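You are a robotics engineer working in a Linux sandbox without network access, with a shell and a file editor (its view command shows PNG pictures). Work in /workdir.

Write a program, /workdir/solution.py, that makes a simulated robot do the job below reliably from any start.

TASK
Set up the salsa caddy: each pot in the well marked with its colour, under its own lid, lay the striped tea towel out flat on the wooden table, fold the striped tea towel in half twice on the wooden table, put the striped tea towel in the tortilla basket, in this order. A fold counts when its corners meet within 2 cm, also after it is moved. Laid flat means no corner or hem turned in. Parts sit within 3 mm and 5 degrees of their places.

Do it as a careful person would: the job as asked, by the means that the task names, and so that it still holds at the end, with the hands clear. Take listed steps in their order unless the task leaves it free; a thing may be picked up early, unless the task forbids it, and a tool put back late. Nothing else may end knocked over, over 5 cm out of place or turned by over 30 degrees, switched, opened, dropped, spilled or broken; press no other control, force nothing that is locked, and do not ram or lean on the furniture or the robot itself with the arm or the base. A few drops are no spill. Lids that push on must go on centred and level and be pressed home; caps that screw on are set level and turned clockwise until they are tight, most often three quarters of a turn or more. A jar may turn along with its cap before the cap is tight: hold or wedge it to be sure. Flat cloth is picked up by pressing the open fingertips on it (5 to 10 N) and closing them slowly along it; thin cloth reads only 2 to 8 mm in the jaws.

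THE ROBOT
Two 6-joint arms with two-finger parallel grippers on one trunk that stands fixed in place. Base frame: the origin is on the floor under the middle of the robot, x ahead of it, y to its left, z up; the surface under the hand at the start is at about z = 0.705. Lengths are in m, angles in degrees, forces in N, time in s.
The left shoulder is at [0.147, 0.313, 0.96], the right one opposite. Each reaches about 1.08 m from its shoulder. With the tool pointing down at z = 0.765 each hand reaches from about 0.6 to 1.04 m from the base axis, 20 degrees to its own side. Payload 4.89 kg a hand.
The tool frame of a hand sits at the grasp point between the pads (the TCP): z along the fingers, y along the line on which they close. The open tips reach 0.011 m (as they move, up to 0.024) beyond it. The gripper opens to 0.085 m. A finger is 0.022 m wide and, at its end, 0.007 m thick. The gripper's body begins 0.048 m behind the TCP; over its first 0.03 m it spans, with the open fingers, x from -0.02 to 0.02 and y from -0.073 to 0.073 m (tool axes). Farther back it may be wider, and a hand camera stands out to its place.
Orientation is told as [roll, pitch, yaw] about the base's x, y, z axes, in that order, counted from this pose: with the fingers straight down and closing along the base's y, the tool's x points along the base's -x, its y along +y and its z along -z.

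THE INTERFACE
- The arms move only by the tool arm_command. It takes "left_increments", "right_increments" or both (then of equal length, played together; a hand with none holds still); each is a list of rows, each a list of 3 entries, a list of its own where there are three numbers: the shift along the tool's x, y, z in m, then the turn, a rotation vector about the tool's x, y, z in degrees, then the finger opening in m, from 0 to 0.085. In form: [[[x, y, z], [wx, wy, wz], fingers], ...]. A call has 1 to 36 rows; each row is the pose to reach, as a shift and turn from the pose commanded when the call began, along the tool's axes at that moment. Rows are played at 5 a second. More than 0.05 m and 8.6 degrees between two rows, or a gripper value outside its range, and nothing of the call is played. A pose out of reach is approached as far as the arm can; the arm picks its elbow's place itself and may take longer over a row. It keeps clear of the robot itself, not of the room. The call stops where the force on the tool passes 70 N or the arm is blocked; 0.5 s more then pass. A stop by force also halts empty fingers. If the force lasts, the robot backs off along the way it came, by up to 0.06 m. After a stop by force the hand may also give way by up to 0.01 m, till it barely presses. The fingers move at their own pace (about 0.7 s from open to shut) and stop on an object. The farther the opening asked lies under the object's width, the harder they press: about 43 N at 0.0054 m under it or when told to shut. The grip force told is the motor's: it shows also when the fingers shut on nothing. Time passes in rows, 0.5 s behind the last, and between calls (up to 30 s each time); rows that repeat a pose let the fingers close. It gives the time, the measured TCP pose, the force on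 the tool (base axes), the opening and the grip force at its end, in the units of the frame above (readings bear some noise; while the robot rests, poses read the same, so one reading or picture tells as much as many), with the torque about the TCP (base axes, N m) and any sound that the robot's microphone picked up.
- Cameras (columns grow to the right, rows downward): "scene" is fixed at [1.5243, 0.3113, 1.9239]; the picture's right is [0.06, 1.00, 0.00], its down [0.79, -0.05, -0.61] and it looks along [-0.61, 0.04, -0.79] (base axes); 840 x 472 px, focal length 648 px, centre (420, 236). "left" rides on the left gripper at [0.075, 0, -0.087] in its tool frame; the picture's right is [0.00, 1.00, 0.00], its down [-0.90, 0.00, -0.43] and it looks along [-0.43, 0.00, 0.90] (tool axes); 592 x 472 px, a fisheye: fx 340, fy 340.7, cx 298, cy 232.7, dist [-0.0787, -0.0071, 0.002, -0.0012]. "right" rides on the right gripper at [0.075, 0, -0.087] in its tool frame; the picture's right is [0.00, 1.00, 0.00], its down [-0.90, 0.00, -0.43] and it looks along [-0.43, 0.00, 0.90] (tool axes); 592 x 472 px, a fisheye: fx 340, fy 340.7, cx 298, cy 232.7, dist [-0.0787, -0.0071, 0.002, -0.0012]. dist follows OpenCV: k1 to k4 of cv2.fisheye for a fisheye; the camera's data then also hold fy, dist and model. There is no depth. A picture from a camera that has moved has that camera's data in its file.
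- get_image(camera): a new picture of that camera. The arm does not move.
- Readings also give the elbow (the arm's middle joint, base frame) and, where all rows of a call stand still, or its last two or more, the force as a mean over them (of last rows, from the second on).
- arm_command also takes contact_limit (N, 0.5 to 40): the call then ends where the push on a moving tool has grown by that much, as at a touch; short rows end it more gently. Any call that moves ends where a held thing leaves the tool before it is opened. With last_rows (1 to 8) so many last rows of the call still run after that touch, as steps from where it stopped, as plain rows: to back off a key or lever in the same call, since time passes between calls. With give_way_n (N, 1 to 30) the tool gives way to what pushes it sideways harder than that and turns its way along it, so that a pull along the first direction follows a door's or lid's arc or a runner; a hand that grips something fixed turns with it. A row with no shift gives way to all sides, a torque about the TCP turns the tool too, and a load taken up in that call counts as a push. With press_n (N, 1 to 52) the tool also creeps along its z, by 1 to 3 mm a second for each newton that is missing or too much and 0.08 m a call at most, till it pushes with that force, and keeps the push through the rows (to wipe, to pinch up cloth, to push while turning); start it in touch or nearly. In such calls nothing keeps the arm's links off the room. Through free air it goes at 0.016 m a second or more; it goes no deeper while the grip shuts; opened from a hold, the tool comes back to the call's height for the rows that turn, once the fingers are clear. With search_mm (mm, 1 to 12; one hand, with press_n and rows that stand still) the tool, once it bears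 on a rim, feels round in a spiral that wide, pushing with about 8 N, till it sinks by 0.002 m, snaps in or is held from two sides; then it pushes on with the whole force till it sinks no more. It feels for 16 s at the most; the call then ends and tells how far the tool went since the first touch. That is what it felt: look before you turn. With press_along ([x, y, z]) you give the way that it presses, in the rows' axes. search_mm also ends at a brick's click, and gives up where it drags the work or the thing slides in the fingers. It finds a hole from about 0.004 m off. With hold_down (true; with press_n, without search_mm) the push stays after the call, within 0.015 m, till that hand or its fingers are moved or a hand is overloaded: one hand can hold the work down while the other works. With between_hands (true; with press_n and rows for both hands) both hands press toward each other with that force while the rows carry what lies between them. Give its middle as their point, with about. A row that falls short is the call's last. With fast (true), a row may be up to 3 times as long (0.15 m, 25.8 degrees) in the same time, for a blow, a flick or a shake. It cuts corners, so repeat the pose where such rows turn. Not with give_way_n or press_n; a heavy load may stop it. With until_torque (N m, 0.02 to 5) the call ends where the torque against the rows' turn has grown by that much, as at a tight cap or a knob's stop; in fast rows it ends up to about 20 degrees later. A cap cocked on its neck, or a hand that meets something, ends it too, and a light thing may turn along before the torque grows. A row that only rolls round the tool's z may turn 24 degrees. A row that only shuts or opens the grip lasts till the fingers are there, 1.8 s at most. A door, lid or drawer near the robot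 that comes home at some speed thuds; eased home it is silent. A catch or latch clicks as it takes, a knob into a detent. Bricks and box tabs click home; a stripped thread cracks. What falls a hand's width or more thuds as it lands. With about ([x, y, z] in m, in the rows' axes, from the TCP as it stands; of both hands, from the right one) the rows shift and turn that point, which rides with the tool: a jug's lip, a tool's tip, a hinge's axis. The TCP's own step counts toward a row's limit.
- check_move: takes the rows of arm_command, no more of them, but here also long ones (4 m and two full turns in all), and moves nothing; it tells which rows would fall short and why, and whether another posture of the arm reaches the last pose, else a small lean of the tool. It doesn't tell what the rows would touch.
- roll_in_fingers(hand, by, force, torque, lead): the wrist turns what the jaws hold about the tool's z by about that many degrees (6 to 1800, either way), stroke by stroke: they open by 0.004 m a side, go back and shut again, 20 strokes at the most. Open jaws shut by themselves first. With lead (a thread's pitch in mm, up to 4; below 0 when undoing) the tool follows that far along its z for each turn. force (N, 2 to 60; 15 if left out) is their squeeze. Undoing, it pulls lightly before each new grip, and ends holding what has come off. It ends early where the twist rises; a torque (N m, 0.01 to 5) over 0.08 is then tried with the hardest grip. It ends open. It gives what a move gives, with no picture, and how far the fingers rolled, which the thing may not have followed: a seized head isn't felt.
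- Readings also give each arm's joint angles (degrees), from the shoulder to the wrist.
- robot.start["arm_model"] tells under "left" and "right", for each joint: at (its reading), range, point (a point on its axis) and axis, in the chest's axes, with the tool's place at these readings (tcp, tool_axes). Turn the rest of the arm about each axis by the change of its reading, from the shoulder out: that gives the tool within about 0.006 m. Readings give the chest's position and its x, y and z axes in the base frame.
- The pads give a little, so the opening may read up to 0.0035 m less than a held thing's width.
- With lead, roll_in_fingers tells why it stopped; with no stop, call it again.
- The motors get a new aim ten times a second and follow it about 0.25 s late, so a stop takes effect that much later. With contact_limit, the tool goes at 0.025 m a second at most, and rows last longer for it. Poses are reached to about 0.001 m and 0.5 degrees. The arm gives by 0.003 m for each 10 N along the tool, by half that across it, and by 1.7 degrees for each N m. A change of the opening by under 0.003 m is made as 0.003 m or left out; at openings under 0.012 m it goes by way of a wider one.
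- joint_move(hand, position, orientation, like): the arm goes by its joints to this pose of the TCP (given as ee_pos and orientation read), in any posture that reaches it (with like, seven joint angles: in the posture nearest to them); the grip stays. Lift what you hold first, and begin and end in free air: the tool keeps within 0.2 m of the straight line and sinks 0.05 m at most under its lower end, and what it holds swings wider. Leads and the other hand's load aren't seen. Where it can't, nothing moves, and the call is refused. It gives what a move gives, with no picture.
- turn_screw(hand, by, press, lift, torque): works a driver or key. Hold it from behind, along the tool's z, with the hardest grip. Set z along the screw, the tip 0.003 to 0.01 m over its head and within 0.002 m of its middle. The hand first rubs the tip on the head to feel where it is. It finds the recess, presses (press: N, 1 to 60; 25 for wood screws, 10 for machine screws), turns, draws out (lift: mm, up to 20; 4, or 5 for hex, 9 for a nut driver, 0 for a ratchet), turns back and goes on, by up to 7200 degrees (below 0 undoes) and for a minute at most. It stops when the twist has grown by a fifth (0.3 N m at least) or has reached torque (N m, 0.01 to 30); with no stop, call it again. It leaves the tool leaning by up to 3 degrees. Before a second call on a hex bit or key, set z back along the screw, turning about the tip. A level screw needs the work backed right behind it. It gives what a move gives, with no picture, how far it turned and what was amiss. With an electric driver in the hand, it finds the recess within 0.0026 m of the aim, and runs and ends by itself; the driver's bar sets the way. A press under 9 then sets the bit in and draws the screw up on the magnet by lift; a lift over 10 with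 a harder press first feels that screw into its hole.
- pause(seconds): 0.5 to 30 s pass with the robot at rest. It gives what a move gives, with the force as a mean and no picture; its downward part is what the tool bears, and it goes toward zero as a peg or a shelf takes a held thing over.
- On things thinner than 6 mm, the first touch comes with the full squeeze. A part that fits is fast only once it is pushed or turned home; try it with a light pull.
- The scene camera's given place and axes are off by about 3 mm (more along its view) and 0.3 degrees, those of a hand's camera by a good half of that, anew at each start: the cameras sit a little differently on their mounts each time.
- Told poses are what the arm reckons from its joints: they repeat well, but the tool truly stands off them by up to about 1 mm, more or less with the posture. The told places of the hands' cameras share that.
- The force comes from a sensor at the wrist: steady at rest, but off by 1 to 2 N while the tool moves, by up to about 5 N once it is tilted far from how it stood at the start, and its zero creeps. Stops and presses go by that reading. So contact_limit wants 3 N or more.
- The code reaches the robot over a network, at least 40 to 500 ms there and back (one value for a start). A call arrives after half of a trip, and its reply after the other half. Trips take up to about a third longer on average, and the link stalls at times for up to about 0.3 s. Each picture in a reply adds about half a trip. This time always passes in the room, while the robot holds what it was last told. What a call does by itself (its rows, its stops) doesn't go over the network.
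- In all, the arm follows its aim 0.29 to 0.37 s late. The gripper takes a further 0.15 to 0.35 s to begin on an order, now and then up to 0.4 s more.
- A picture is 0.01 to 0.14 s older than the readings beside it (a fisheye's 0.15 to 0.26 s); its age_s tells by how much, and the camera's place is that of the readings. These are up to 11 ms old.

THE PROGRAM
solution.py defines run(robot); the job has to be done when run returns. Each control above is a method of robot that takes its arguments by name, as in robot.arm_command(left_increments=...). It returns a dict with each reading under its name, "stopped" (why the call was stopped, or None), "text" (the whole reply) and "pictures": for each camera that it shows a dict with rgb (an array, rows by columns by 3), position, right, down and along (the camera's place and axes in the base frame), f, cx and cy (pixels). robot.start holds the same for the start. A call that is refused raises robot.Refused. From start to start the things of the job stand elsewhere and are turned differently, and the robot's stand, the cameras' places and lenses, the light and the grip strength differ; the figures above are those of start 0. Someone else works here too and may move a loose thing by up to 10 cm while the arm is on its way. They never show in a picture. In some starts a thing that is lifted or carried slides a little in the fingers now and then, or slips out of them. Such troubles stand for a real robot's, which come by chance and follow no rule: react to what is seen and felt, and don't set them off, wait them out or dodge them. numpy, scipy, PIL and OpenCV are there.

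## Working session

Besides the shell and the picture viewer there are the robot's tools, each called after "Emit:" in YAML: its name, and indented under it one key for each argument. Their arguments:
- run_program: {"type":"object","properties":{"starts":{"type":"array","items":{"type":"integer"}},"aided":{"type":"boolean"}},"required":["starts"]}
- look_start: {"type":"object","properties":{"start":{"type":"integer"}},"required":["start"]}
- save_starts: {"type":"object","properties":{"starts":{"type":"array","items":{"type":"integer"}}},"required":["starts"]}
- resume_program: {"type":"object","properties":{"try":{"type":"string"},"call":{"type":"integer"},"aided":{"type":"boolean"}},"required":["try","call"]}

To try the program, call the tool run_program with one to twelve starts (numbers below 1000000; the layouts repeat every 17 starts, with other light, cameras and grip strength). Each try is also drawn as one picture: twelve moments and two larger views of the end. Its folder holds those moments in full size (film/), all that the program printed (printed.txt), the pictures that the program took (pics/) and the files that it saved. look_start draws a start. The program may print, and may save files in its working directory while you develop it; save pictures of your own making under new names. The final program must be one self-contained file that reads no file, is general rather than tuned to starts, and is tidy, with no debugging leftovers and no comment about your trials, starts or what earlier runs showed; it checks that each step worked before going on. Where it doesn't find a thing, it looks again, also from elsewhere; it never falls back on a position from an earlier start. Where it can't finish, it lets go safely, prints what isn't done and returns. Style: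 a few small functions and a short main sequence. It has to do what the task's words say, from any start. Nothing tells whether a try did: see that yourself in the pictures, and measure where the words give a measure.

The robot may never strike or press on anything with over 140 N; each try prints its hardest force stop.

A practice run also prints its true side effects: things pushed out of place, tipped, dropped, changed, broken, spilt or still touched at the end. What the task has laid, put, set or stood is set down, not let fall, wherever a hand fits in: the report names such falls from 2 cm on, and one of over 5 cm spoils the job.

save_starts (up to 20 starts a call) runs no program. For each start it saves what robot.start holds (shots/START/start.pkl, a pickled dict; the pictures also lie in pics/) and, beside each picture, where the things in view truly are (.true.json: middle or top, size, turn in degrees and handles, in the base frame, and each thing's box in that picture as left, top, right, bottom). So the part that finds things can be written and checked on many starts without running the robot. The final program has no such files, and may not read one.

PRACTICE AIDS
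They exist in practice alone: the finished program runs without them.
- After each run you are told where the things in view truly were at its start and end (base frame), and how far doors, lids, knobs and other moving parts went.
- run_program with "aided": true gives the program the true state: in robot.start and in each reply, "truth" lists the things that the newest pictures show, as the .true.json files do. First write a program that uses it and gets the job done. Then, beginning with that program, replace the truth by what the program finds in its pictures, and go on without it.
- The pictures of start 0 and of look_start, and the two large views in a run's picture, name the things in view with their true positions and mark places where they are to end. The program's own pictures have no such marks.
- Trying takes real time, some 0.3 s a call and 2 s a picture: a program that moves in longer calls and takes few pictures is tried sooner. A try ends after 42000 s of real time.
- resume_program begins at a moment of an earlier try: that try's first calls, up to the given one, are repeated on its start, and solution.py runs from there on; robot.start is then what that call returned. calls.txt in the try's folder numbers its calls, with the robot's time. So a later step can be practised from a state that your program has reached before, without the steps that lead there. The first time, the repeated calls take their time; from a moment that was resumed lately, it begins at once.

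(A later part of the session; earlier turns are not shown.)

```bash
cd /workdir; cat src/60_towel.py
```

```text
# ---------------------------------------------------------------- handling the towel

PINCH, TOUCH = 0.04, TABLE + 0.026          # the opening for a pinch; the TCP's height with the fingertips on the table
OTHER = {'left': 'right', 'right': 'left'}
Fold = namedtuple('Fold', 'before opening lean rest tilt bend leave')
Fold.__doc__ = """The towel's size before; the far hand's opening and its lean away from the near one; where the hands set
the fold down, from the middle of the table's edge, and how tilted; how far they bend its crest back, so that it stays
standing; where they then go, ahead and up."""
FOLDS = (Fold(np.array([WIDE, LONG]), opening=PINCH, lean=0, rest=(0.245, 0), tilt=0, bend=0, leave=(0.035, 0.008)),
         Fold(np.array([LONG / 2, WIDE]), opening=0.048, lean=12, rest=(0.19, -0.03), tilt=12, bend=35, leave=(0.008, 0.048)))
PATIENCE = 32000                            # seconds after which nothing is begun anew
PACKET = np.array([WIDE / 2, LONG / 2])


def at_both_ends(fold, half, *poses, opening=None):
    """Waypoints for the hands at the ends of a fold, from poses (middle, height, heading, tilt) of it."""
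    return {hand: [To(at(xy + side * half * ray(angle), TOUCH + rise), angle, opening,
                      chain([0, tilt, 0], max(side, 0) * fold.lean * at(ray(angle + 90), 0)))
                   for xy, rise, angle, tilt in poses] for hand, side in SIDE.items()}


class Towel:
    """Works on the towel in the room between the table's edge, the caddy and the basket."""

    def __init__(self, arms, caddy):
        wells = np.array(list(caddy.wells.values()))
        self.arms, self.holding, self.crest, self.top_hem = arms, set(), None, None
        self.edge, self.y = wells[:, 0].mean() - 0.14, wells[:, 1].min() - 0.33
        self.edge = self.find_edge()
        self.basket = self.find_basket(np.array([self.edge + 0.46, self.y + 0.07]))
        self.home = self.basket.middle

    # looking

    def aside(self, hand):
        return To(at((self.edge + 0.12, self.y + 0.42 * SIDE[hand]), 1.08), 0, OPEN)

    def view(self, xy, z=TABLE + 0.455, yaw=0):
        self.arms.move({'left': [To(at(xy, z), yaw, OPEN)], 'right': [self.aside('right')]})
        return self.arms.picture('left')

    def room(self):
        return Grid((self.edge, self.edge + 0.36), (self.y - 0.275, self.y + 0.275), 0.002)

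    def look(self):
        """The towel on the table; it is fetched there if it lies in the basket."""
        for shift in ((0, 0), (0, 0), (0.05, 0.1), (0.05, -0.1)):
            cloth = Cloth(self.view(np.add((self.edge + 0.175, self.y), shift)), self.room())
            if cloth.area > 0.008:
                return cloth
            self.fetch(self.look_in_basket())
        raise GiveUp('the towel is not to be seen')

    def look_in_basket(self):
        middle = self.basket.middle
        return Cloth(self.view((min(middle[0] + 0.01, 0.83), middle[1]), TABLE + 0.3), Grid.around(middle, 0.2, 0.002), TABLE + 0.008)

    def look_closely(self):
        """The whole of the folded towel."""
        cloth = self.look()
        return Cloth(self.view(cloth.box().middle + (0.02, 0), TABLE + 0.3), self.room()).whole()

    def find_edge(self):
        for shift in (0, -0.08, 0.08):
            edge = find_table_edge(self.view((self.edge + 0.175 + shift, self.y)))
            if edge:
                return edge + 0.004
        raise GiveUp("the table's edge is not to be seen")

    def find_basket(self, near):
        for shift in ((0, 0), (-0.05, 0.15), (-0.05, -0.15)):
            basket = find_basket(self.view(near + shift - (0.04, 0), TABLE + 0.345), near + shift)
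            if basket:
                return basket._replace(middle=basket.middle + 0.002)
        raise GiveUp('the tortilla basket is not to be seen')

    # moving the basket

    def slide_basket(self, goal):
        """Take the basket by its left wall and slide it to a place, square to the table's edge."""
        arms, wall = self.arms, (BASKET[1] + 0.006) / 2
        for _ in range(5):
            middle, angle, _ = self.basket
            print('BASKET', r3(middle - goal), angle)
            if np.linalg.norm(middle - goal) < 0.012 and abs(angle) < 4:
                return
            grasp, end = at(middle + wall * ray(angle + 90), TABLE + 0.04), at(goal + (0, wall), TABLE + 0.04)
            lean = max(np.linalg.norm(lean_to_reach('left', position + 0.1 * UP)) for position in (grasp, end))
            arms.move({'left': [To(grasp + rise * UP, angle, 0.045, lean * at(ray(angle - 90), 0)) for rise in (0.1, 0.03)]})
            if not arms.move({'left': [arms.toward('left', grasp)]}, step=0.005, contact_limit=5):
                arms.move({'left': [To(opening=0.002)]})
                if 0.003 < arms.opening('left') < 0.02:
                    arms.move({'left': [To(end, 0, lean=(0, -lean, 0))]}, step=0.012)
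                    middle = goal
                arms.move({'left': [To(opening=0.03)]})
            arms.move({'left': [arms.above('left', 0.08)]})
            self.basket = self.find_basket(middle)
        raise GiveUp('the tortilla basket cannot be moved')

    def make_room(self):
        """Ease the basket back from its own place as far as the flat towel needs."""
        self.slide_basket(self.home + (np.clip(self.edge + 0.495 - self.home[0], 0, 0.035), 0))

    # taking hold, carrying and letting go

    def holds(self, hand):
        return self.arms.opening(hand) > 0.0002

    def carry(self, ways, step=0.035):
        if self.arms.move(ways, step) or not all(map(self.holds, self.holding)):
            raise Lost

    def hover(self, spots):
        """Bring the hands to just above {hand: waypoint}; those that come from afar come from higher up."""
        afar = any(np.linalg.norm(self.arms.position(hand)[:2] - spot.position[:2]) > 0.05 for hand, spot in spots.items())
        self.carry({hand: [spot._replace(position=at(spot.position, TOUCH + rise), opening=spot.opening or PINCH)
                           for rise in (0.13, 0.04)[not afar:]] for hand, spot in spots.items()}, 0.045)

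    def gather(self, spots, draw=0.0, force=6):
        """Shut the jaws on cloth at {hand: waypoint}; meanwhile the hands may draw inward, so that the inner fingers stay put."""
        arms = self.arms
        self.hover(spots)
        arms.move({hand: [arms.above(hand, -0.048)] for hand in spots}, step=0.005, contact_limit=4)
        if max(arms.position(hand)[2] for hand in spots) < TOUCH + 0.022:
            arms.move({hand: [To(), To()] for hand in spots}, press_n=force)
            arms.move({hand: [aim._replace(position=aim.position - share * draw * SIDE[hand] * at(ray(aim.yaw + 90), 0),
                                           opening=aim.opening + share * (0.012 - aim.opening)) for share in (1 / 3, 2 / 3, 1)]
                       for hand, aim in arms.aim.items() if hand in spots}, step=0.004, press_n=force)
            arms.move({hand: [arms.above(hand, 0.003)._replace(opening=0)] for hand in spots})

    def pinch(self, spots, draw=0.0, force=6):
        """Gather cloth and lift it a little; tells whether each of the hands holds some."""
        arms = self.arms
        self.gather(spots, draw, force)
        arms.move({hand: [arms.above(hand, 0.03)] for hand in spots}, step=0.015)
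        self.holding |= {hand for hand in spots if self.holds(hand) and arms.aim[hand].opening == 0}
        return self.holding >= set(spots)

    def abreast(self, span, *way, opening=None):
        """Waypoints (distance from the table's edge, height) for both hands, side by side."""
        return {hand: [To(at((max(self.edge + x, 0.31), self.y + span / 2 * side), TOUCH + rise), 0, opening) for x, rise in way]
                for hand, side in SIDE.items()}

    def stretch(self, height, most):
        """Hold the towel up between the hands and part them till it is taut; gives the span."""
        def span():
            return np.linalg.norm(self.arms.position('left') - self.arms.position('right'))
        self.carry(self.abreast(np.clip(span() - 0.015, 0.17, most), (0.18, height)))
        self.arms.move(self.abreast(most, (0.18, height)), step=0.005, contact_limit=3)
        if not all(map(self.holds, SIDE)):
            raise Lost
        print('   SPAN', r3(span() - 0.004))
        return span() - 0.004

    def spread(self, span, way, x):
        """Draw the stretched towel down onto the table. The pinched ends land moving inward, so that no tip
        gets under them, and the opening fingers stroke them out again."""
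        self.carry(self.abreast(span, *way, (x, 0.025)), 0.03)
        self.carry(self.abreast(span - 0.04, (x + np.copysign(0.02, way[-1][0] - x), 0.002)), 0.008)
        self.arms.move({hand: [To()] + out for hand, out in self.abreast(span + PINCH + 0.012, (x, 0.002), opening=PINCH).items()},
                       step=0.006, press_n=3)
        self.rise()

    def rise(self):
        self.arms.move({hand: [self.arms.above(hand, 0.09)] for hand in self.holding})
        self.holding = set()

    def let_go(self, hands):
        arms = self.arms
        for hand in hands:
            arms.move({hand: [To(opening=PINCH), arms.above(hand, max(0.9 - arms.position(hand)[2], 0)), self.aside(hand)]})
        self.holding -= set(hands)

    def put_down(self):
        """Lay whatever is still held down in the middle of the room and let go."""
        arms = self.arms
        self.holding = set(filter(self.holds, self.holding))
        self.let_go(sorted(set(SIDE) - self.holding))
        if self.holding:
            way = ((0.1, 1.0), (0.17, TOUCH + 0.015)) if len(self.holding) == 2 else ((-0.08, 1.15), (0.17, TOUCH + 0.015))
            arms.move({hand: [To(at((self.edge + 0.16, self.y + y * SIDE[hand]), z), 0) for y, z in way] for hand in self.holding})
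            arms.move({hand: [To(opening=PINCH)] for hand in self.holding})
            self.rise()

    def fetch(self, cloth):
        """Bring the towel from the basket back onto the table."""
        if cloth.area > 0.004:
            if self.pinch({'left': To(cloth.pinch_spot(self.basket.middle, [90], 0.008)[0], 0)}):
                self.arms.move({'left': [To(at(self.basket.middle, TABLE + 0.42))]})
            self.put_down()

    # laying it out flat

    def take_tip(self, cloth, tip, hand, attempt):
        """Pinch along the stripes or across them: a slanting pinch would crease the corner into a dog-ear."""
        angles = wrap(cloth.stripes(tip.point + 0.03 * tip.inward) + np.array([0, 90]), 180, heading(tip.inward))
        yaws = sorted(wrap(angles + 90 * SIDE[hand]), key=abs)
        yaws = [wrap(yaws[0], 180) if abs(yaws[0]) > 130 else yaws[0]] + [yaw for yaw in yaws[1:] if abs(yaw) < 110]
        xy, angle = cloth.pinch_spot(tip.point + 0.033 * tip.inward, np.add(yaws, 90), 0.004 + 0.003 * attempt)
        return self.pinch({hand: To(xy, angle - 90)}, force=6 + attempt)

    def take_tail(self, holder):
        """Let the towel hang from one hand, trail its lowest corner over the table and take that with the other hand.
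        Where it hangs short, it is trailed once more and lower."""
        hand, side, arms = OTHER[holder], SIDE[holder], self.arms
        start, path = np.array([self.edge + 0.08, self.y - 0.13 * side]), np.array([0.17, 0.35 * side])
        for way in (((0.3, 0.36), (0.75, 0.34), (1, 0.22)), ((0.1, 0.22), (0.45, 0.16), (0.8, 0.14), (0.95, 0.08))):
            self.carry({holder: [arms.above(holder, 0.15), To(at(start, TOUCH + 0.53), 0), To(), To()], hand: [self.aside(hand)]}, 0.045)
            self.carry({holder: [To(at(start + share * path, TOUCH + rise)) for share, rise in way]}, 0.03)
            for attempt in range(3):
                self.carry({hand: [To(at(start + (0.1, 0.03 * side), TABLE + 0.32), 0, OPEN)]}, 0.045)
                cloth = Cloth(arms.picture(hand), self.room())
                tip = cloth.area > 0.003 and min(cloth.tips(), key=lambda tip: unit(path) @ tip.point + 0.01 * np.clip(tip.flaw, 1, 3))
                print('   TAIL', tip and r3([np.linalg.norm(tip.point - arms.position(holder)[:2]), tip.flaw], 2))
                if not tip or np.linalg.norm(tip.point - arms.position(holder)[:2]) < 0.2:
                    break
                if self.take_tip(cloth, tip, hand, attempt):
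                    return
            self.carry({hand: [self.aside(hand)]}, 0.045)
        raise Lost

    def open_up(self, cloth, attempt):
        """Stretch the towel between opposite corners and lay it down, which brings a long hem to the top.
        A short span shows that the first hand has missed its corner, so that hand takes the new tail."""
        folded = any(map(cloth.whole().measures, (FOLDS[1].before, PACKET)))
        tips = sorted(cloth.tips(), key=lambda tip: tip.point.sum() if folded else np.clip(tip.flaw, 1, 2) + 3 * tip.bulk)
        tip = tips[attempt // 2 % len(tips)]
        holder = 'right' if tip.point[1] < cloth.points[:, 1].mean() else 'left'
        self.arms.move({OTHER[holder]: [self.aside(OTHER[holder])]})
        if not self.take_tip(cloth, tip, holder, attempt % 2):
            raise Lost
        self.take_tail(holder)
        span = self.stretch(0.31, 0.45)
        if span < 0.39:
            self.let_go([holder])
            self.take_tail(OTHER[holder])
            span = self.stretch(0.31, 0.45)
        self.spread(span, [(0.4, 0.3)], 0.07)

    def lay_by_hem(self, hem, turn_over):
        """Lift the towel by the ends of a long hem and draw it onto the table again."""
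        if not self.pinch({hand: To(getattr(hem, hand), heading(hem.left - hem.right) - 90) for hand in SIDE}, draw=0.017):
            raise Lost
        high = WIDE + 0.032
        span = self.stretch(high, LONG - 0.06)
        if (hem.side > 0) != turn_over:
            self.spread(span, [(-0.04, high), (-0.04, high - 0.14)], WIDE - 0.006)
        else:
            self.spread(span, [(WIDE + 0.142, high)], 0.048)

    def stroke_out(self, cloth, corner):
        """Push a turned-in corner outward with the closed fingertips."""
        outward = unit(np.sign(corner - cloth.box().middle)) @ [ray(cloth.box().angle), ray(cloth.box().angle + 90)]
        hand = 'left' if outward[1] > 0 else 'right'
        start, yaw = corner - (0.035 + 2 * cloth.distance(corner)) * outward, wrap(heading(outward) - 90, 180)
        self.carry({hand: [To(at(start, TOUCH + rise), yaw, 0) for rise in (0.13, 0.005)], OTHER[hand]: [self.aside(OTHER[hand])]})
        self.arms.move({hand: [To(at(corner, TOUCH + 0.003))]}, step=0.005, contact_limit=5)
        self.arms.move({hand: [self.arms.above(hand, 0.09)]})

    def flatten(self):
        """Lay the towel by a long hem till it is flat; open it up where no such hem shows or that does not help.
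        What stays turned in may lie underneath, so then the towel is turned over, and its corners are stroked out."""
        passes, failures, share, stroked = 0, 0, 0, False
        while time.time() - self.arms.began < PATIENCE:
            cloth = self.look()
            whole = cloth.whole()
            print('LOOK', r3([whole.area / LONG / WIDE, whole.unevenness()], 2), r3([c.flaw for c in whole.corners()], 1), r3(whole.box().size))
            if whole.unevenness() < 1:
                return whole
            ears, hems, before, share = whole.dog_ears(), cloth.long_hems(), share, whole.area / LONG / WIDE
            stalled = passes > 7 or failures > 1 or passes and not failures and share < min(before + 0.05, 0.88)
            try:
                if ears and passes > 1 and not stroked:
                    print('DO stroke', len(ears))
                    stroked = True
                    for corner in ears:
                        self.stroke_out(whole, corner)
                elif hems and not stalled:
                    turn_over = share > 0.88 and bool(stroked and ears or passes in (3, 6))
                    print('DO', 'flip' if turn_over else 'hem', hems[failures % len(hems)].side)
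                    self.lay_by_hem(hems[failures % len(hems)], turn_over)
                    passes, stroked = passes + 1, False
                else:
                    print('DO open')
                    passes = 0
                    self.open_up(cloth, failures)
                failures = 0
            except Lost:
                print('LOST')
                failures += 1
                self.put_down()
        raise GiveUp('the towel does not lie flat')

    # folding and stowing

    def bare_hem(self, cloth):
        """A pinch mostly takes only the upper of two hems. Then draw that one back from the middle and smooth it out again.
        Gives the places on the lower one and on the first fold at which to lift the towel."""
        arms, (hem, spine), white = self.arms, cloth.halving_line((0, 0.013)), cloth.white_side()
        way, yaw = unit(spine - hem), heading(spine - hem)
        self.top_hem = WHITE_HEM if white[1] > 0 else 0
        print('   WHITE', r3(white))

        def on_middle(picture, point, inset):
            return find_step(picture, point + inset * way, white, 0.0045) - inset * way - 0.0015 * white

        def middle_of_hem(inset):
            picture = arms.picture('right')
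            return on_middle(picture, find_step(picture, hem, way, 0.02), inset)

        self.hover({'right': To(hem + 0.02 * way, yaw, 0.032),
                    'left': To(spine, yaw, FOLDS[1].opening, FOLDS[1].lean * at(ray(yaw + 90), 0))})
        spine, hem = on_middle(arms.picture('left'), spine, -0.01), middle_of_hem(0.016)
        self.gather({'right': To(hem + 0.02 * way, yaw, 0.032)}, force=5)
        print('TOP', arms.opening('right'), r3(hem, 4), r3(spine, 4))
        if not self.holds('right'):
            raise Lost
        if arms.opening('right') > 0.0034:
            self.holding = {'right'}
            return hem + 0.02 * way, spine
        arms.move({'right': [arms.above('right', 0.008), To(at(hem + 0.048 * way, TOUCH + 0.012))]}, step=0.005)
        hem = middle_of_hem(0.007)
        print('BOTTOM', r3(hem, 4))
        arms.move({'right': [To(at(hem + 0.047 * way, TOUCH + rise)) for rise in (0.012, 0.005)]}, step=0.005)
        arms.move({'right': [To(), To()]}, press_n=5)
        arms.move({'right': [To(opening=opening) for opening in (0.01, 0.026, 0.026)]}, press_n=5)
        arms.move({'right': [arms.above('right', 0.035)]})
        return hem + 0.0005 * way, spine

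    def fold(self, line, fold):
        """Lift the towel by both ends of its middle line, so that the halves hang together. Turn it square to the
        table's edge and draw it over that onto the table again, the fold ahead."""
        arms, (near, far) = self.arms, line
        middle, start, half = (near + far) / 2, heading(far - near), np.linalg.norm(far - near) / 2
        openings = {'right': PINCH, 'left': fold.opening}
        for shift in (0, 0.003, 0.006):
            spots = at_both_ends(fold, half, (middle + shift * ray(start), 0, start, 0))
            held = self.pinch({hand: spots[hand][0]._replace(opening=openings[hand]) for hand in SIDE if hand not in self.holding})
            print('GRIP', 1 + (fold is FOLDS[1]), arms.opening('right'), arms.opening('left'))
            if held:
                break
        else:
            raise Lost
        half = np.linalg.norm((arms.position('left') - arms.position('right'))[:2]) / 2
        high, rest = fold.before[1] / 2 + 0.035, np.add((self.edge, self.y), fold.rest)
        back = np.array([max(self.edge - 0.05, 0.3), rest[1]])
        aloft = [(middle + (back - middle) * share, high, start + (90 - start) * share, 0) for share in np.linspace(0, 1, 5)]
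        self.carry(at_both_ends(fold, half - 0.0015, *aloft, (back, 0.07, 90, 0)), 0.025)
        down, bent = (rest, 0.008, 90, fold.tilt), (rest - (0.0004 * fold.bend, 0), 0.007, 90, fold.tilt - fold.bend)
        self.carry(at_both_ends(fold, half - 0.0005, ((self.edge + 0.03, rest[1]), 0.03, 90, 0), (rest - (0.025, 0), 0.025, 90, fold.tilt),
                                down, *[bent, bent, down] * bool(fold.bend)), 0.02)
        arms.move({hand: [To(opening=0.02)] for hand in SIDE})
        arms.move(at_both_ends(fold, half, (rest + (fold.leave[0], 0), fold.leave[1], 90, fold.tilt)), step=0.012)
        self.rise()
        self.crest = rest, half

    def fold_and_check(self, cloth, fold, after):
        """Make a fold, again if the pinch failed, and check the shape that it leaves."""
        for _ in range(3):
            try:
                self.fold(cloth.halving_line((0.016, 0.016)) if fold is FOLDS[0] else self.bare_hem(cloth), fold)
            except Lost:
                print('LOST IN FOLD')
                self.put_down()
            cloth = self.look_closely()
            print('FOLDED', 1 + (fold is FOLDS[1]), r3(cloth.box().size), r3(cloth.area / cloth.box().size.prod(), 2))
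            if cloth.measures(after, 0.013):
                return cloth
            if not cloth.measures(fold.before):
                break
        raise Lost

    def check_corners(self, cloth):
        """Look at the four corners of the folded towel from the side as well, and make sure that they meet."""
        aslant = To(at(corners_of(cloth.box())[0] + (0.03, -0.02), TABLE + 0.12), 90, OPEN, (12, 0, 0))
        self.arms.move({'right': [aslant._replace(position=aslant.position + 0.1 * UP), aslant], 'left': [self.aside('left')]})
        gap = cloth.whole(layered=True).corner_gap(self.arms.picture('right'), self.top_hem)
        print('GAP', r3(gap))
        if gap > 0.017:
            raise Lost

    def take_again(self):
        """Take the ends of the last fold, which still stand up, by their faces. The fingers ahead do most of the closing."""
        arms, fold, (rest, half) = self.arms, FOLDS[1], self.crest

        def free_hands(ahead, rise, opening):
            ways = at_both_ends(fold, half, (rest + (ahead, 0), rise, 90, fold.tilt), opening=opening)
            return {hand: way for hand, way in ways.items() if hand not in self.holding}

        self.carry(free_hands(0.012, 0.12, 0.045), 0.045)
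        for rise in (0.005, 0.002):
            self.carry(free_hands(0.012, 0.035, 0.045))
            arms.move(free_hands(0.012, rise, 0.045), step=0.005, contact_limit=6)
            arms.move(free_hands(-0.002, rise, 0), step=0.004)
            self.holding = set(filter(self.holds, SIDE))
            print('AGAIN', rise, arms.opening('right'), arms.opening('left'))
            if len(self.holding) == 2:
                return
        raise Lost

    def stow(self):
        """Bring the basket up behind the folded towel, lift the fold over the rim and draw the rest in after it."""
        rest, half = self.crest
        self.slide_basket(rest + (0.173, 0))
        self.take_again()
        way = ((-0.16, 0.085, 0), (-0.07, 0.1, 0), (0.015, 0.085, -12), (0.045, 0.05, -17), (0.062, 0.014, -17))
        self.carry(at_both_ends(FOLDS[1], half - 0.0025, *[((self.basket.middle[0] + x, rest[1]), rise, 90, tilt) for x, rise, tilt in way]), 0.018)
        self.arms.move({hand: [To(opening=0.02)] for hand in SIDE})
        self.rise()
        cloth = self.look_in_basket().whole()
        print('FOLDED', 3, cloth.area and (r3(cloth.box().size), r3(cloth.area / cloth.box().size.prod(), 2), r3(cloth.box().middle - self.basket.middle)))
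        if not cloth.measures(PACKET) or np.linalg.norm(cloth.box().middle - self.basket.middle) > 0.035:
            raise Lost
        self.check_corners(cloth)

    def put_away(self):
        """Fold the flat towel twice and stow it; begin again from the flat towel whenever that goes wrong."""
        self.make_room()
        while time.time() - self.arms.began < PATIENCE:
            try:
                cloth = self.fold_and_check(self.flatten(), FOLDS[0], FOLDS[1].before)
                self.check_corners(self.fold_and_check(cloth, FOLDS[1], PACKET))
                self.stow()
                return self.slide_basket(self.home)
            except Lost:
                print('LOST FOLD')
                self.put_down()
                self.make_room()
        raise GiveUp('the towel is not folded and in the basket')
```

```bash
cd /workdir; cat src/70_main.py; cat src/20_arms.py
```

```text
# ---------------------------------------------------------------- the job

def run(robot):
    arms, todo = Arms(robot), ['set up the salsa caddy', 'lay out, fold and stow the tea towel']
    try:
        arms.move({'right': [To([0.45, -0.25, 1.1], 0)], 'left': [To([0.575, 0.58, 1.05], 0)]})
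        salsa = Salsa(arms)
        salsa.set_up()
        todo.pop(0)
        Towel(arms, salsa.caddy).put_away()
        print('The job is done.')
    except GiveUp as reason:
        print(f"Stopped because {reason}. Not done: {'; '.join(todo)}.")
    arms.move({hand: [arms.above(hand, max(1.05 - arms.position(hand)[2], 0))] for hand in SIDE})


# ---------------------------------------------------------------- the arms

OPEN = 0.085
To = namedtuple('To', 'position yaw opening lean', defaults=(None, None, None, None))
To.__doc__ = """A waypoint. What is None stays as it is; without a lean the hand leans just enough to reach."""


def lean_to_reach(hand, position):
    """The least outward lean (a rotation vector) that brings a position within the arm's reach."""
    outward = position[:2] - (0.06, 0.42 * SIDE[hand])
    radius = np.sqrt(max(outward @ outward - 0.134 ** 2, 0))
    for angle in range(0, 61):
        cos, sin = ray(angle)
        if np.hypot(radius - 0.242 * sin - 0.1 * cos, position[2] + 0.242 * cos - 0.1 * sin - 0.96) < 0.8:
            break
    return angle * at(ray(heading(outward) - 90), 0)


class Arms:
    """Plays waypoints on one arm or both and keeps the latest readings."""

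    def __init__(self, robot):
        self.robot, self.now, self.began = robot, dict(robot.start), time.time()
        self.aim = {hand: self.measured(hand, min(self.opening(hand), OPEN)) for hand in SIDE}
        self.gains = {hand: colour_gains(robot.start['pictures'][hand]) for hand in SIDE}

    def position(self, hand):
        return np.array(self.now[hand + '_ee_pos'], float)

    def force(self, hand):
        return np.array(self.now[hand + '_ft_force'], float)

    def moment(self, hand):
        return np.array(self.now[hand + '_moment'], float)

    def opening(self, hand):
        return self.now[hand + '_opening']

    def axes(self, hand):
        roll, pitch, yaw = self.now[hand + '_orientation']
        return tool(yaw, roll, pitch)

    def measured(self, hand, opening):
        """The pose that the arm must be aiming at, from where it stands and how hard it pushes."""
        axes = self.axes(hand)
        lean = lean_between(-UP, axes[:, 2])
        push = max(0.0, -self.force(hand) @ axes[:, 2])
        position = self.position(hand) + axes[:, 2] * 0.0003 * push * (push > 2.5)
        return To(position, heading(turn(-lean) @ -axes[:, 0]), opening, lean)

    def rows(self, ways, step):
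        """The same number of poses for each hand, so that the hands pass their waypoints together."""
        rows, last = {hand: [] for hand in ways}, {hand: self.aim[hand] for hand in ways}
        for index in range(max(map(len, ways.values()))):
            goals, count = {}, 1
            for hand, way in ways.items():
                goal, old = way[index] if index < len(way) else To(), last[hand]
                if goal.position is not None and goal.lean is None:
                    goal = goal._replace(lean=lean_to_reach(hand, np.asarray(goal.position)))
                goals[hand] = goal = To(*(o if g is None else np.asarray(g, float) for o, g in zip(old, goal)))
                angle = np.hypot(goal.yaw - old.yaw, np.linalg.norm(goal.lean - old.lean))
                count = max(count, int(np.ceil(max(np.linalg.norm(goal.position - old.position) / step, angle / 8))))
            for hand, goal in goals.items():
                rows[hand] += [To(*(o + (g - o) * k / count for o, g in zip(last[hand], goal)))
                               for k in range(1, count + 1)]
            last = goals
        return rows

    def increments(self, hand, poses):
        start = self.aim[hand]
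        back = (turn(start.lean) @ tool(start.yaw)).T
        return [[(back @ (pose.position - start.position)).tolist(),
                 Rotation.from_matrix(back @ turn(pose.lean) @ tool(pose.yaw)).as_rotvec(degrees=True).tolist(),
                 float(np.clip(pose.opening, 0, OPEN))] for pose in poses]

    def move(self, ways, step=0.045, **options):
        """Play {hand: waypoints}; tells why the move stopped early, if it did."""
        rows = self.rows(ways, step)
        for first in range(0, max(map(len, rows.values())), 36):
            part = {hand: poses[first:first + 36] for hand, poses in rows.items()}
            try:
                reply = self.robot.arm_command(**{hand + '_increments': self.increments(hand, poses)
                                                  for hand, poses in part.items()}, **options)
            except self.robot.Refused as refusal:
                print('REFUSED', refusal)
                return f'refused: {refusal}'
            self.now.update(reply)
            stopped = reply['stopped']
            for hand, poses in part.items():
                found = self.measured(hand, poses[-1].opening)
                astray = np.linalg.norm(found.position - poses[-1].position)
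                self.aim[hand] = found if astray > 0.0025 or reply['stopped'] or 'press_n' in options else poses[-1]
                if astray > 0.02 and not options:
                    stopped = stopped or 'fell short'
            if stopped:
                return stopped
        return None

    def toward(self, hand, position):
        """The waypoint that shifts the hand without turning it."""
        return To(position, lean=self.aim[hand].lean)

    def above(self, hand, rise):
        return self.toward(hand, self.aim[hand].position + rise * UP)

    def picture(self, hand):
        return balanced(self.robot.get_image(camera=hand)['pictures'][hand], self.gains[hand])
```

```bash
cd /workdir; cat src/40_salsa.py; cat src/30_ware.py
```

```text
# ---------------------------------------------------------------- setting up the caddy

Grip = namedtuple('Grip', 'height before shut width carry foot')
GRIPS = {'pot': Grip(height=0.021, before=OPEN, shut=0.048, width=0.0535, carry=TABLE + 0.125, foot=0.012),
         'lid': Grip(height=0.026, before=0.05, shut=0.008, width=0.016, carry=TABLE + 0.135, foot=0.0065)}
SPOTS = ((0, 0), (0.12, 0), (0, -0.2), (0, 0.2), (-0.12, 0), (0.25, -0.15), (0.25, 0.15))


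class Salsa:
    """The left hand puts the pots into their wells and the lids onto their pots."""

    def __init__(self, arms):
        self.arms, self.caddy, self.seated, self.origin = arms, None, set(), None

    def move(self, *way, **options):
        return self.arms.move({'left': way}, **options)

    def look(self, xy, z=TABLE + 0.345):
        self.move(To(at(xy + (0.095, 0), z), 0))
        return self.arms.picture('left')

    def survey(self):
        """Find the caddy afresh; gives the picture."""
        near = np.mean(list(self.caddy.wells.values()), 0) if self.caddy else np.array([0.48, 0.58])
        for spot in SPOTS:
            picture = self.look(near + spot)
            self.caddy = find_caddy(picture, near + spot, 0.26)
            if self.caddy:
                middle = np.mean(list(self.caddy.wells.values()), 0)
                return picture if np.linalg.norm(middle - near - spot) < 0.04 else self.survey()
        raise GiveUp('the salsa caddy is not to be seen')

    def search(self, picture, kind, colour, attempt):
        """Find a loose pot or lid, and the yaw that keeps the fingers farthest from the other things.
        After a failure it may have fallen over; then it is only stood up."""
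        near = np.mean(list(self.caddy.wells.values()), 0)
        for spot in np.roll(SPOTS, -(attempt // 3), 0):
            view, middle = self.look(near + spot) if any(spot) else picture, near + spot + (0.1, 0)
            for patch, _ in find_patches(view, middle, 0.3, TABLE + 0.025, colour, self.caddy) if attempt else ():
                fallen = in_a_well(view, patch, 'pot', self.caddy) is None and self.examine(patch[:2], colour)
                if fallen:
                    return self.stand_up(fallen, near + (0.05, 0.29))
            ware = find_ware(view, middle, 0.3, kind, colour, self.caddy)
            if ware:
                others = [find_ware(view, ware.middle, 0.14, 'pot', other, self.caddy) for other in COLOURS
                          if (kind, colour) != ('pot', other)]
                return ware, free_yaw(ware, [other.middle[:2] for other in others if other])
        return None

    def examine(self, xy, colour):
        """Look at a thing from three sides; gives it if it has fallen over."""
        pictures = []
        for yaw in (-110, 10, 130):
            self.move(To(at(xy - 0.04 * ray(yaw), TABLE + 0.15), yaw, OPEN))
            pictures.append(self.arms.picture('left'))
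        return find_fallen(pictures, xy, colour, self.caddy)

    def stand_up(self, ware, clearing):
        """Take a fallen thing across its width, tip it up at a clear place and let it settle on its foot."""
        print('   FALLEN', ware.kind, r3(ware.middle), r3(ware.axis, 2))
        yaw = min(range(-135, 176, 5), key=lambda yaw: ware.axis[:2] @ ray(yaw))
        lean = -10 * at(ray(yaw + 90), 0)
        grasp, back = ware.middle - 0.0073 * (ware.kind == 'lid') * ware.axis, turn(lean) @ UP
        self.move(To(at(grasp, TABLE + 0.15), yaw), To(grasp + 0.06 * back, yaw, 0.075, lean))
        self.move(To(grasp + 0.011 * back, lean=lean), step=0.005, contact_limit=6)
        self.move(To(opening=GRIPS['pot'].shut))
        if self.holds('pot') and not self.move(self.arms.above('left', 0.1), To(at(clearing, TABLE + 0.13), 135),
                                               To(at(clearing, TABLE + 0.06), lean=58 * at(ray(225), 0)), step=0.03):
            self.move(self.arms.above('left', -0.045), step=0.005, contact_limit=4)
        self.withdraw(OPEN)

    def look_closely(self, ware, yaw):
        """The thing as it stands now; where it glares, it is looked at from another side."""
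        for side in (yaw, yaw - np.copysign(90, yaw)):
            self.move(To(at(ware.middle, ware.middle[2] + 0.125), side, OPEN))
            found = find_ware(self.arms.picture('left'), ware.middle, 0.07, ware.kind, ware.colour, self.caddy)
            if found:
                return found
        return None

    def pick(self, ware, yaw):
        """Look closely, take the thing along its axis and lift it; tells whether it is held."""
        grip = GRIPS[ware.kind]
        ware = self.look_closely(ware, yaw)
        if not ware:
            return False
        self.origin = grasp = ware.middle + grip.height * ware.axis
        self.move(To(grasp + 0.045 * ware.axis, yaw, grip.before, lean_between(UP, ware.axis)))
        if not self.move(self.arms.toward('left', grasp), step=0.005, contact_limit=6):
            self.move(To(opening=grip.shut))
        if abs(self.arms.opening('left') - grip.width) > 0.004 or self.arms.aim['left'].opening > grip.width:
            self.withdraw(grip.before)
            return False
        return not self.move(self.arms.above('left', 0.02), To(at(grasp, grip.carry)), step=0.03)

    def withdraw(self, opening):
        self.move(To(opening=opening))
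        self.move(self.arms.above('left', 0.07), To(opening=OPEN))

    def aim(self, kind, colour):
        """See the held thing and its place in one picture; gives the waypoint that would seat it."""
        arms, grip = self.arms, GRIPS[kind]
        yaw = heading(self.caddy.across) + np.copysign(90, arms.aim['left'].yaw)
        well = self.caddy.wells[colour]
        if self.move(To(at(well + 0.075 * ray(yaw), grip.carry), yaw), step=0.03):
            return None
        picture, tcp = arms.picture('left'), arms.position('left')
        held, _ = fit(Ware(kind, colour, tcp - grip.height * UP, UP), [picture], (0.004, 0.004, 0.005), 8, (0.02, 0.012, 0.007, 0.004))
        place = Ware('well', None, at(well, CADDY_TOP), UP) if kind == 'pot' else Ware('seated pot', colour, at(well, SEAT['pot']), UP)
        seen, share = fit(place, [picture], (0.005, 0.005, 0.005), 0, (0.012, 0.008, 0.005, 0.003))
        print('   aim', r3(held.middle - tcp, 4), r3(held.axis), r3(seen.middle - place.middle, 4), r3(share, 2))
        if share < 0.65:
            return None
        lean = lean_between(held.axis, UP) * (held.axis[2] < np.cos(np.radians(2)))
        return To(at(well, SEAT[kind]) + seen.middle - place.middle - turn(lean) @ (held.middle - tcp), yaw, None, lean)

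    def insert(self, goal, kind):
        """Lower the held thing and press it home; where it lands on the rim, step away from the point that bears."""
        arms, foot, seat = self.arms, GRIPS[kind].foot, goal.position
        self.move(goal._replace(position=at(seat, arms.position('left')[2])), goal._replace(position=seat + (foot + 0.005) * UP), step=0.025)
        for _ in range(8):
            self.move(arms.toward('left', seat - 0.005 * UP), step=0.002, contact_limit=4)
            touch, force, moment = arms.position('left'), arms.force('left'), arms.moment('left')
            self.move(arms.above('left', -0.003), To())
            push, torque = arms.force('left') - force, arms.moment('left') - moment
            print('   insert', r3(touch - goal.position, 4), r3(push, 1), r3(torque))
            if not self.holds(kind):
                return False
            if touch[2] - seat[2] < foot / 2 - 0.0002 and push[2] > 2:
                return True
            if push[2] > 2:
                seat = at(touch - 0.0008 * unit(np.cross(UP, torque) - 0.045 * push * (1, 1, 0)), seat[2])
                self.move(arms.above('left', 0.006), arms.toward('left', at(seat, touch[2] + 0.002)), step=0.006)
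        self.move(To(at(seat, GRIPS[kind].carry)))
        return False

    def holds(self, kind):
        return abs(self.arms.opening('left') - GRIPS[kind].width) < 0.004

    def place(self, kind, colour):
        """Seat the held thing, or else set it back where it stood."""
        try:
            for attempt in range(4):
                if attempt:
                    self.survey()
                goal = self.aim(kind, colour)
                if goal and self.holds(kind) and self.insert(goal, kind):
                    self.seated.add((kind, colour))
                if (kind, colour) in self.seated or not self.holds(kind):
                    break
        finally:
            if (kind, colour) not in self.seated and self.arms.opening('left') > GRIPS[kind].shut + 0.001:
                self.move(To(at(self.origin, GRIPS[kind].carry)))
                self.move(To(self.origin - 0.012 * UP), step=0.005, contact_limit=4)
            self.withdraw(GRIPS[kind].width + 0.016)

    def set_up(self):
        attempts = Counter()
        while True:
            picture = self.survey()
            for colour in COLOURS:
                kind = 'lid' if ('lid', colour) in self.seated else 'pot'
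                if (kind, colour) in self.seated and not shown_in_place(picture, self.caddy, kind, colour):
                    self.seated.discard((kind, colour))
            missing = [thing for thing in product(SEAT, COLOURS) if thing not in self.seated]
            print('MISSING', missing)
            if not missing:
                return
            kind, colour = missing[0]
            if attempts[kind, colour] == 9:
                raise GiveUp(f'the {colour} {kind} is not to be seen or does not go into its place')
            found = self.search(picture, kind, colour, attempts[kind, colour])
            if found and self.pick(*found):
                self.place(kind, colour)
            attempts[kind, colour] += 1


def free_yaw(ware, obstacles):
    """The yaw at which the open fingers keep clear of obstacles and close along the thing's tilt, if any."""
    def merit(yaw):
        fingers = ware.middle[:2] + np.outer((0.048, -0.048), ray(yaw + 90))
        room = min([0.06] + [np.linalg.norm(fingers - xy, axis=1).min() for xy in obstacles])
        return room + 0.03 * abs(ware.axis[:2] @ ray(yaw + 90)) - 0.00001 * abs(yaw)
    return max(range(-90, 91, 15), key=merit)


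# ---------------------------------------------------------------- seeing the caddy, pots and lids

TABLE = 0.705
COLOURS = ('red', 'yellow', 'green')
CADDY_TOP, WELL_SPACING, LABEL_TO_WELL = TABLE + 0.024, 0.07, 0.0425
SEAT = {'pot': TABLE + 0.036, 'lid': TABLE + 0.068}                # height of the middle when in place
OUTER = {'pot': ((-0.024, 0.0265), (0.024, 0.027)),                 # rings: (height above the middle, radius)
         'seated pot': ((-0.012, 0.0267), (0.024, 0.027)),
         'lid': ((-0.0145, 0.0228), (-0.0078, 0.027), (-0.0068, 0.027), (0.0145, 0.0075)),
         'seated lid': ((-0.044, 0.0267), (-0.0068, 0.027), (0.0145, 0.0075))}
INNER = {'pot': ((0.024, 0.0235),), 'seated pot': ((0.024, 0.0235),), 'well': ((0.0, 0.0272),)}
RESTING = (('pot', 0, 0.028), ('pot', 90, 0.03),                    # the tilt and the middle's height at rest
           ('lid', 0, 0.02), ('lid', 95, 0.027), ('lid', 138, 0.017))
AROUND = ray(np.arange(0, 360, 6)).T
Ware = namedtuple('Ware', 'kind colour middle axis')
Caddy = namedtuple('Caddy', 'wells across')


def tint(rgb, colour):
    """How strongly pixels show a colour; about 0 for wood and white, 0.3 and more for the glazes."""
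    r, g, b = np.moveaxis(ndimage.gaussian_filter(rgb, (0.7, 0.7, 0)), -1, 0)
    strength = {'red': r - g - 1.5 * np.abs(g - b), 'green': 1.3 * np.minimum(g - r, g - b),
                'yellow': g - b - np.maximum(0.8 * (r - g), 3 * (g - r))}[colour]
    return np.clip(strength / (np.maximum(r, g) + 12), 0, 0.4)


def label_score(strength):
    """Where a raster of 2 mm cells shows a label: coloured at both ends, plain for some way before it."""
    patch = cv2.blur(strength, (5, 7))
    before = np.maximum(np.roll(cv2.blur(strength, (25, 5)), 7, 0), 1.5 * np.roll(cv2.blur(strength, (25, 15)), 20, 0))
    ends = patch - np.maximum(before, 0.7 * np.roll(patch, -7, 0))
    return (np.roll(ends, 10, 1) + np.roll(ends, -10, 1)) / 2 - np.abs(np.roll(ends, 10, 1) - np.roll(ends, -10, 1)) / 4


def find_caddy(picture, near, half):
    """The middle of each colour's well and the direction from its label to it, from the row of labels."""
    grid, best = Grid.around((0, 0), half, 0.002), (0.135, None)
    for angle in range(-36, 37, 4):
        xy = near + grid.xy @ np.array([ray(angle), ray(angle + 90)])
        rgb, seen = sample(picture, np.dstack([xy, np.full(xy.shape[:2], CADDY_TOP)]))
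        bars = [label_score(tint(rgb, colour) * seen) * np.roll(seen, 10, 0) for colour in COLOURS]
        for places in permutations((-1, 0, 1)):
            score = np.cbrt(np.prod([np.roll(bar, -35 * place, 1).clip(0) for bar, place in zip(bars, places)], 0))
            if score.max() > best[0]:
                middle = xy[np.unravel_index(score.argmax(), score.shape)] + LABEL_TO_WELL * ray(angle)
                wells = middle + WELL_SPACING * np.outer(places, ray(angle + 90))
                best = score.max(), Caddy(dict(zip(COLOURS, wells)), ray(angle))
    return best[1]


def contour(picture, ware, rings):
    """For each direction, the farthest point that some of a thing's rings cover on the table's level."""
    circle = np.c_[AROUND, np.zeros(len(AROUND))] @ turn(lean_between(UP, ware.axis)).T
    points = onto_level(picture, np.vstack([ware.middle + height * ware.axis + radius * circle for height, radius in rings]), TABLE)
    return points[np.argmax(points @ AROUND.T, 0)]


def find_edges(picture, points, reach, colour=None):
    """Along each direction from a contour, where a colour (or else the dark) ends, and whether it does."""
    step = 0.5 * np.linalg.norm(at(points.mean(0), TABLE) - picture['position']) / picture['f']
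    offsets = step * np.arange(-int(reach / step) - 6, int(reach / step) + 7)
    xy = points[:, None] + offsets[:, None] * AROUND[:, None]
    rgb = sample(picture, np.dstack([xy, np.full(xy.shape[:2], TABLE)]))[0]
    if colour:
        strength = tint(rgb, colour)
        strength = np.clip((strength - np.median(strength[:, -1]) - 0.02) / 0.1, 0, 1)
        score = np.linalg.norm(rgb[:, 3:-7] - rgb[:, 7:-3], axis=-1) * (strength[:, :-10] - strength[:, 10:])
    else:
        score = 100 * np.log(rgb[:, 7:-3].sum(-1) / rgb[:, 3:-7].sum(-1))
    return xy[np.arange(len(xy)), 5 + score.argmax(1)], score.max(1) > 8


def fit(ware, pictures, shift=(0.01, 0.01, 0.005), tilt=20.0, reaches=(0.014, 0.009, 0.005, 0.0025)):
    """The pose that suits some pictures best, and the share of its contours that they confirm."""
    basis = turn(lean_between(UP, ware.axis))

    def posed(x):
        return ware._replace(middle=ware.middle + x[:3] * shift, axis=basis @ turn([x[3] * tilt, x[4] * tilt, 0]) @ UP)

    def misses(x):
        return np.concatenate([np.sum((xy - contour(picture, posed(x), rings)) * AROUND, 1)[found]
                               for (picture, rings, _), (xy, found) in zip(shapes, edges)])

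    x = np.zeros(5)
    for reach in reaches:
        facing = [picture for picture in pictures if posed(x).axis @ unit(picture['position'] - ware.middle) > 0.15]
        shapes = [(picture, rings[ware.kind], colour) for rings, colour, views in ((OUTER, ware.colour, pictures), (INNER, None, facing))
                  if ware.kind in rings for picture in views]
        edges = [find_edges(picture, contour(picture, posed(x), rings), reach, colour) for picture, rings, colour in shapes]
        x = least_squares(lambda y: np.r_[np.arctan(misses(y - 1) * 3 / reach), y - 1], x + 1, max_nfev=15, xtol=1e-3).x - 1
    return posed(x), np.sum(np.abs(misses(x)) < 0.0012) / len(AROUND) / len(shapes)


def hollow(brightness):
    dark, bright = np.percentile(brightness, (5, 85))
    return dark < 0.65 * bright


def fit_standing(ware, picture):
    """Like fit, but a thing counts as upright unless a tilt suits the picture clearly better."""
    upright, tilted = fit(ware, [picture], tilt=0), fit(ware, [picture])
    return tilted if tilted[1] > upright[1] + 0.04 else upright


def find_patches(picture, near, half, z, colour, caddy):
    """The middles, on the level z, of up to three patches of a colour about a place, and whether each looks hollow."""
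    grid = Grid.around(near, half, 0.002)
    rgb, seen = sample(picture, grid.points(z))
    strength = tint(rgb, colour) * seen
    label = grid.xy - onto_level(picture, at(caddy.wells[colour] - LABEL_TO_WELL * caddy.across, CADDY_TOP), z)
    strength[(np.abs(label @ caddy.across) < 0.012) & (np.linalg.norm(label, axis=-1) < 0.03)] = 0
    score = grid.blur(strength, 0.013) - grid.blur(np.minimum(strength, 0.2), 0.05)
    patches = []
    while score.max() >= 0.1 and len(patches) < 3:
        distance = np.linalg.norm(grid.xy - grid.xy[np.unravel_index(score.argmax(), score.shape)], axis=-1)
        body = biggest((distance < 0.055) & (strength > 0.6 * np.percentile(strength[distance < 0.02], 70)), distance < 0.02)
        patches.append((at(grid.xy[body].mean(0), z), hollow(rgb.max(-1)[body])))
        score[(distance < 0.04) | body] = 0
    return patches


def in_a_well(picture, middle, kind, caddy):
    """Where a patch's middle lies if it is that of a thing which sits in the caddy; else None."""
    raised = at(onto_level(picture, middle, SEAT[kind]), SEAT[kind])
    return raised if min(np.linalg.norm(raised[:2] - well) for well in caddy.wells.values()) < 0.025 else None


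def find_ware(picture, near, half, kind, colour, caddy):
    """The standing pot or lid of a colour about a place, or None."""
    found = [(None, 0.5)]
    for middle, is_hollow in find_patches(picture, near, half, TABLE + {'pot': 0.031, 'lid': 0.022}[kind], colour, caddy):
        if is_hollow == (kind == 'pot'):
            raised = in_a_well(picture, middle, kind, caddy)
            found.append(fit_standing(Ware(kind, colour, middle if raised is None else raised, UP), picture))
    return max(found, key=lambda pair: pair[1])[0]


def find_fallen(pictures, near, colour, caddy):
    """The pot or lid about a place, if pictures from all sides show it lying rather than standing; else None."""
    middles = [middle[:2] for picture in pictures for middle, _ in find_patches(picture, near, 0.06, TABLE + 0.024, colour, caddy)[:1]]
    xy, found = np.median(middles or [near], 0), [(None, 0.45)]
    for kind, tilt, height in RESTING:
        for angle in range(0, 360, 45 if tilt else 360):
            ware, share = fit(Ware(kind, colour, at(xy, TABLE + height), turn(tilt * at(ray(angle), 0)) @ UP), pictures, 0.01, 25)
            if abs(np.linalg.norm(lean_between(UP, ware.axis)) - tilt) < 30:
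                found.append((ware, share) if tilt else (None, share + 0.05))
    print('   FITS', [(w and (w.kind[0], round(np.degrees(np.arccos(w.axis[2]))), round(heading(w.axis))), round(float(s), 2)) for w, s in sorted(found, key=lambda f: -f[1])][:9])
    return max(found, key=lambda pair: pair[1])[0]


def shown_in_place(picture, caddy, kind, colour):
    """Whether a picture shows the open pot, or the pot under its lid, in the well of its colour."""
    seat = at(caddy.wells[colour], SEAT[kind])
    ware, share = fit(Ware('seated ' + kind, colour, seat, UP), [picture], (0.004, 0.004, 0.004), 0, (0.009, 0.005, 0.003))
    top = at(ware.middle, SEAT['lid'] - 0.008) + np.arange(0.01, 0.026, 0.001)[:, None, None] * np.c_[AROUND, 0 * AROUND[:, 0]]
    print('   shown', kind, colour, r3(ware.middle - seat), r3(share, 2), hollow(sample(picture, top)[0].max(-1)))
    return (share > 0.42 and np.linalg.norm(ware.middle[:2] - seat[:2]) < 0.006
            and hollow(sample(picture, top)[0].max(-1)) == (kind == 'pot'))
```

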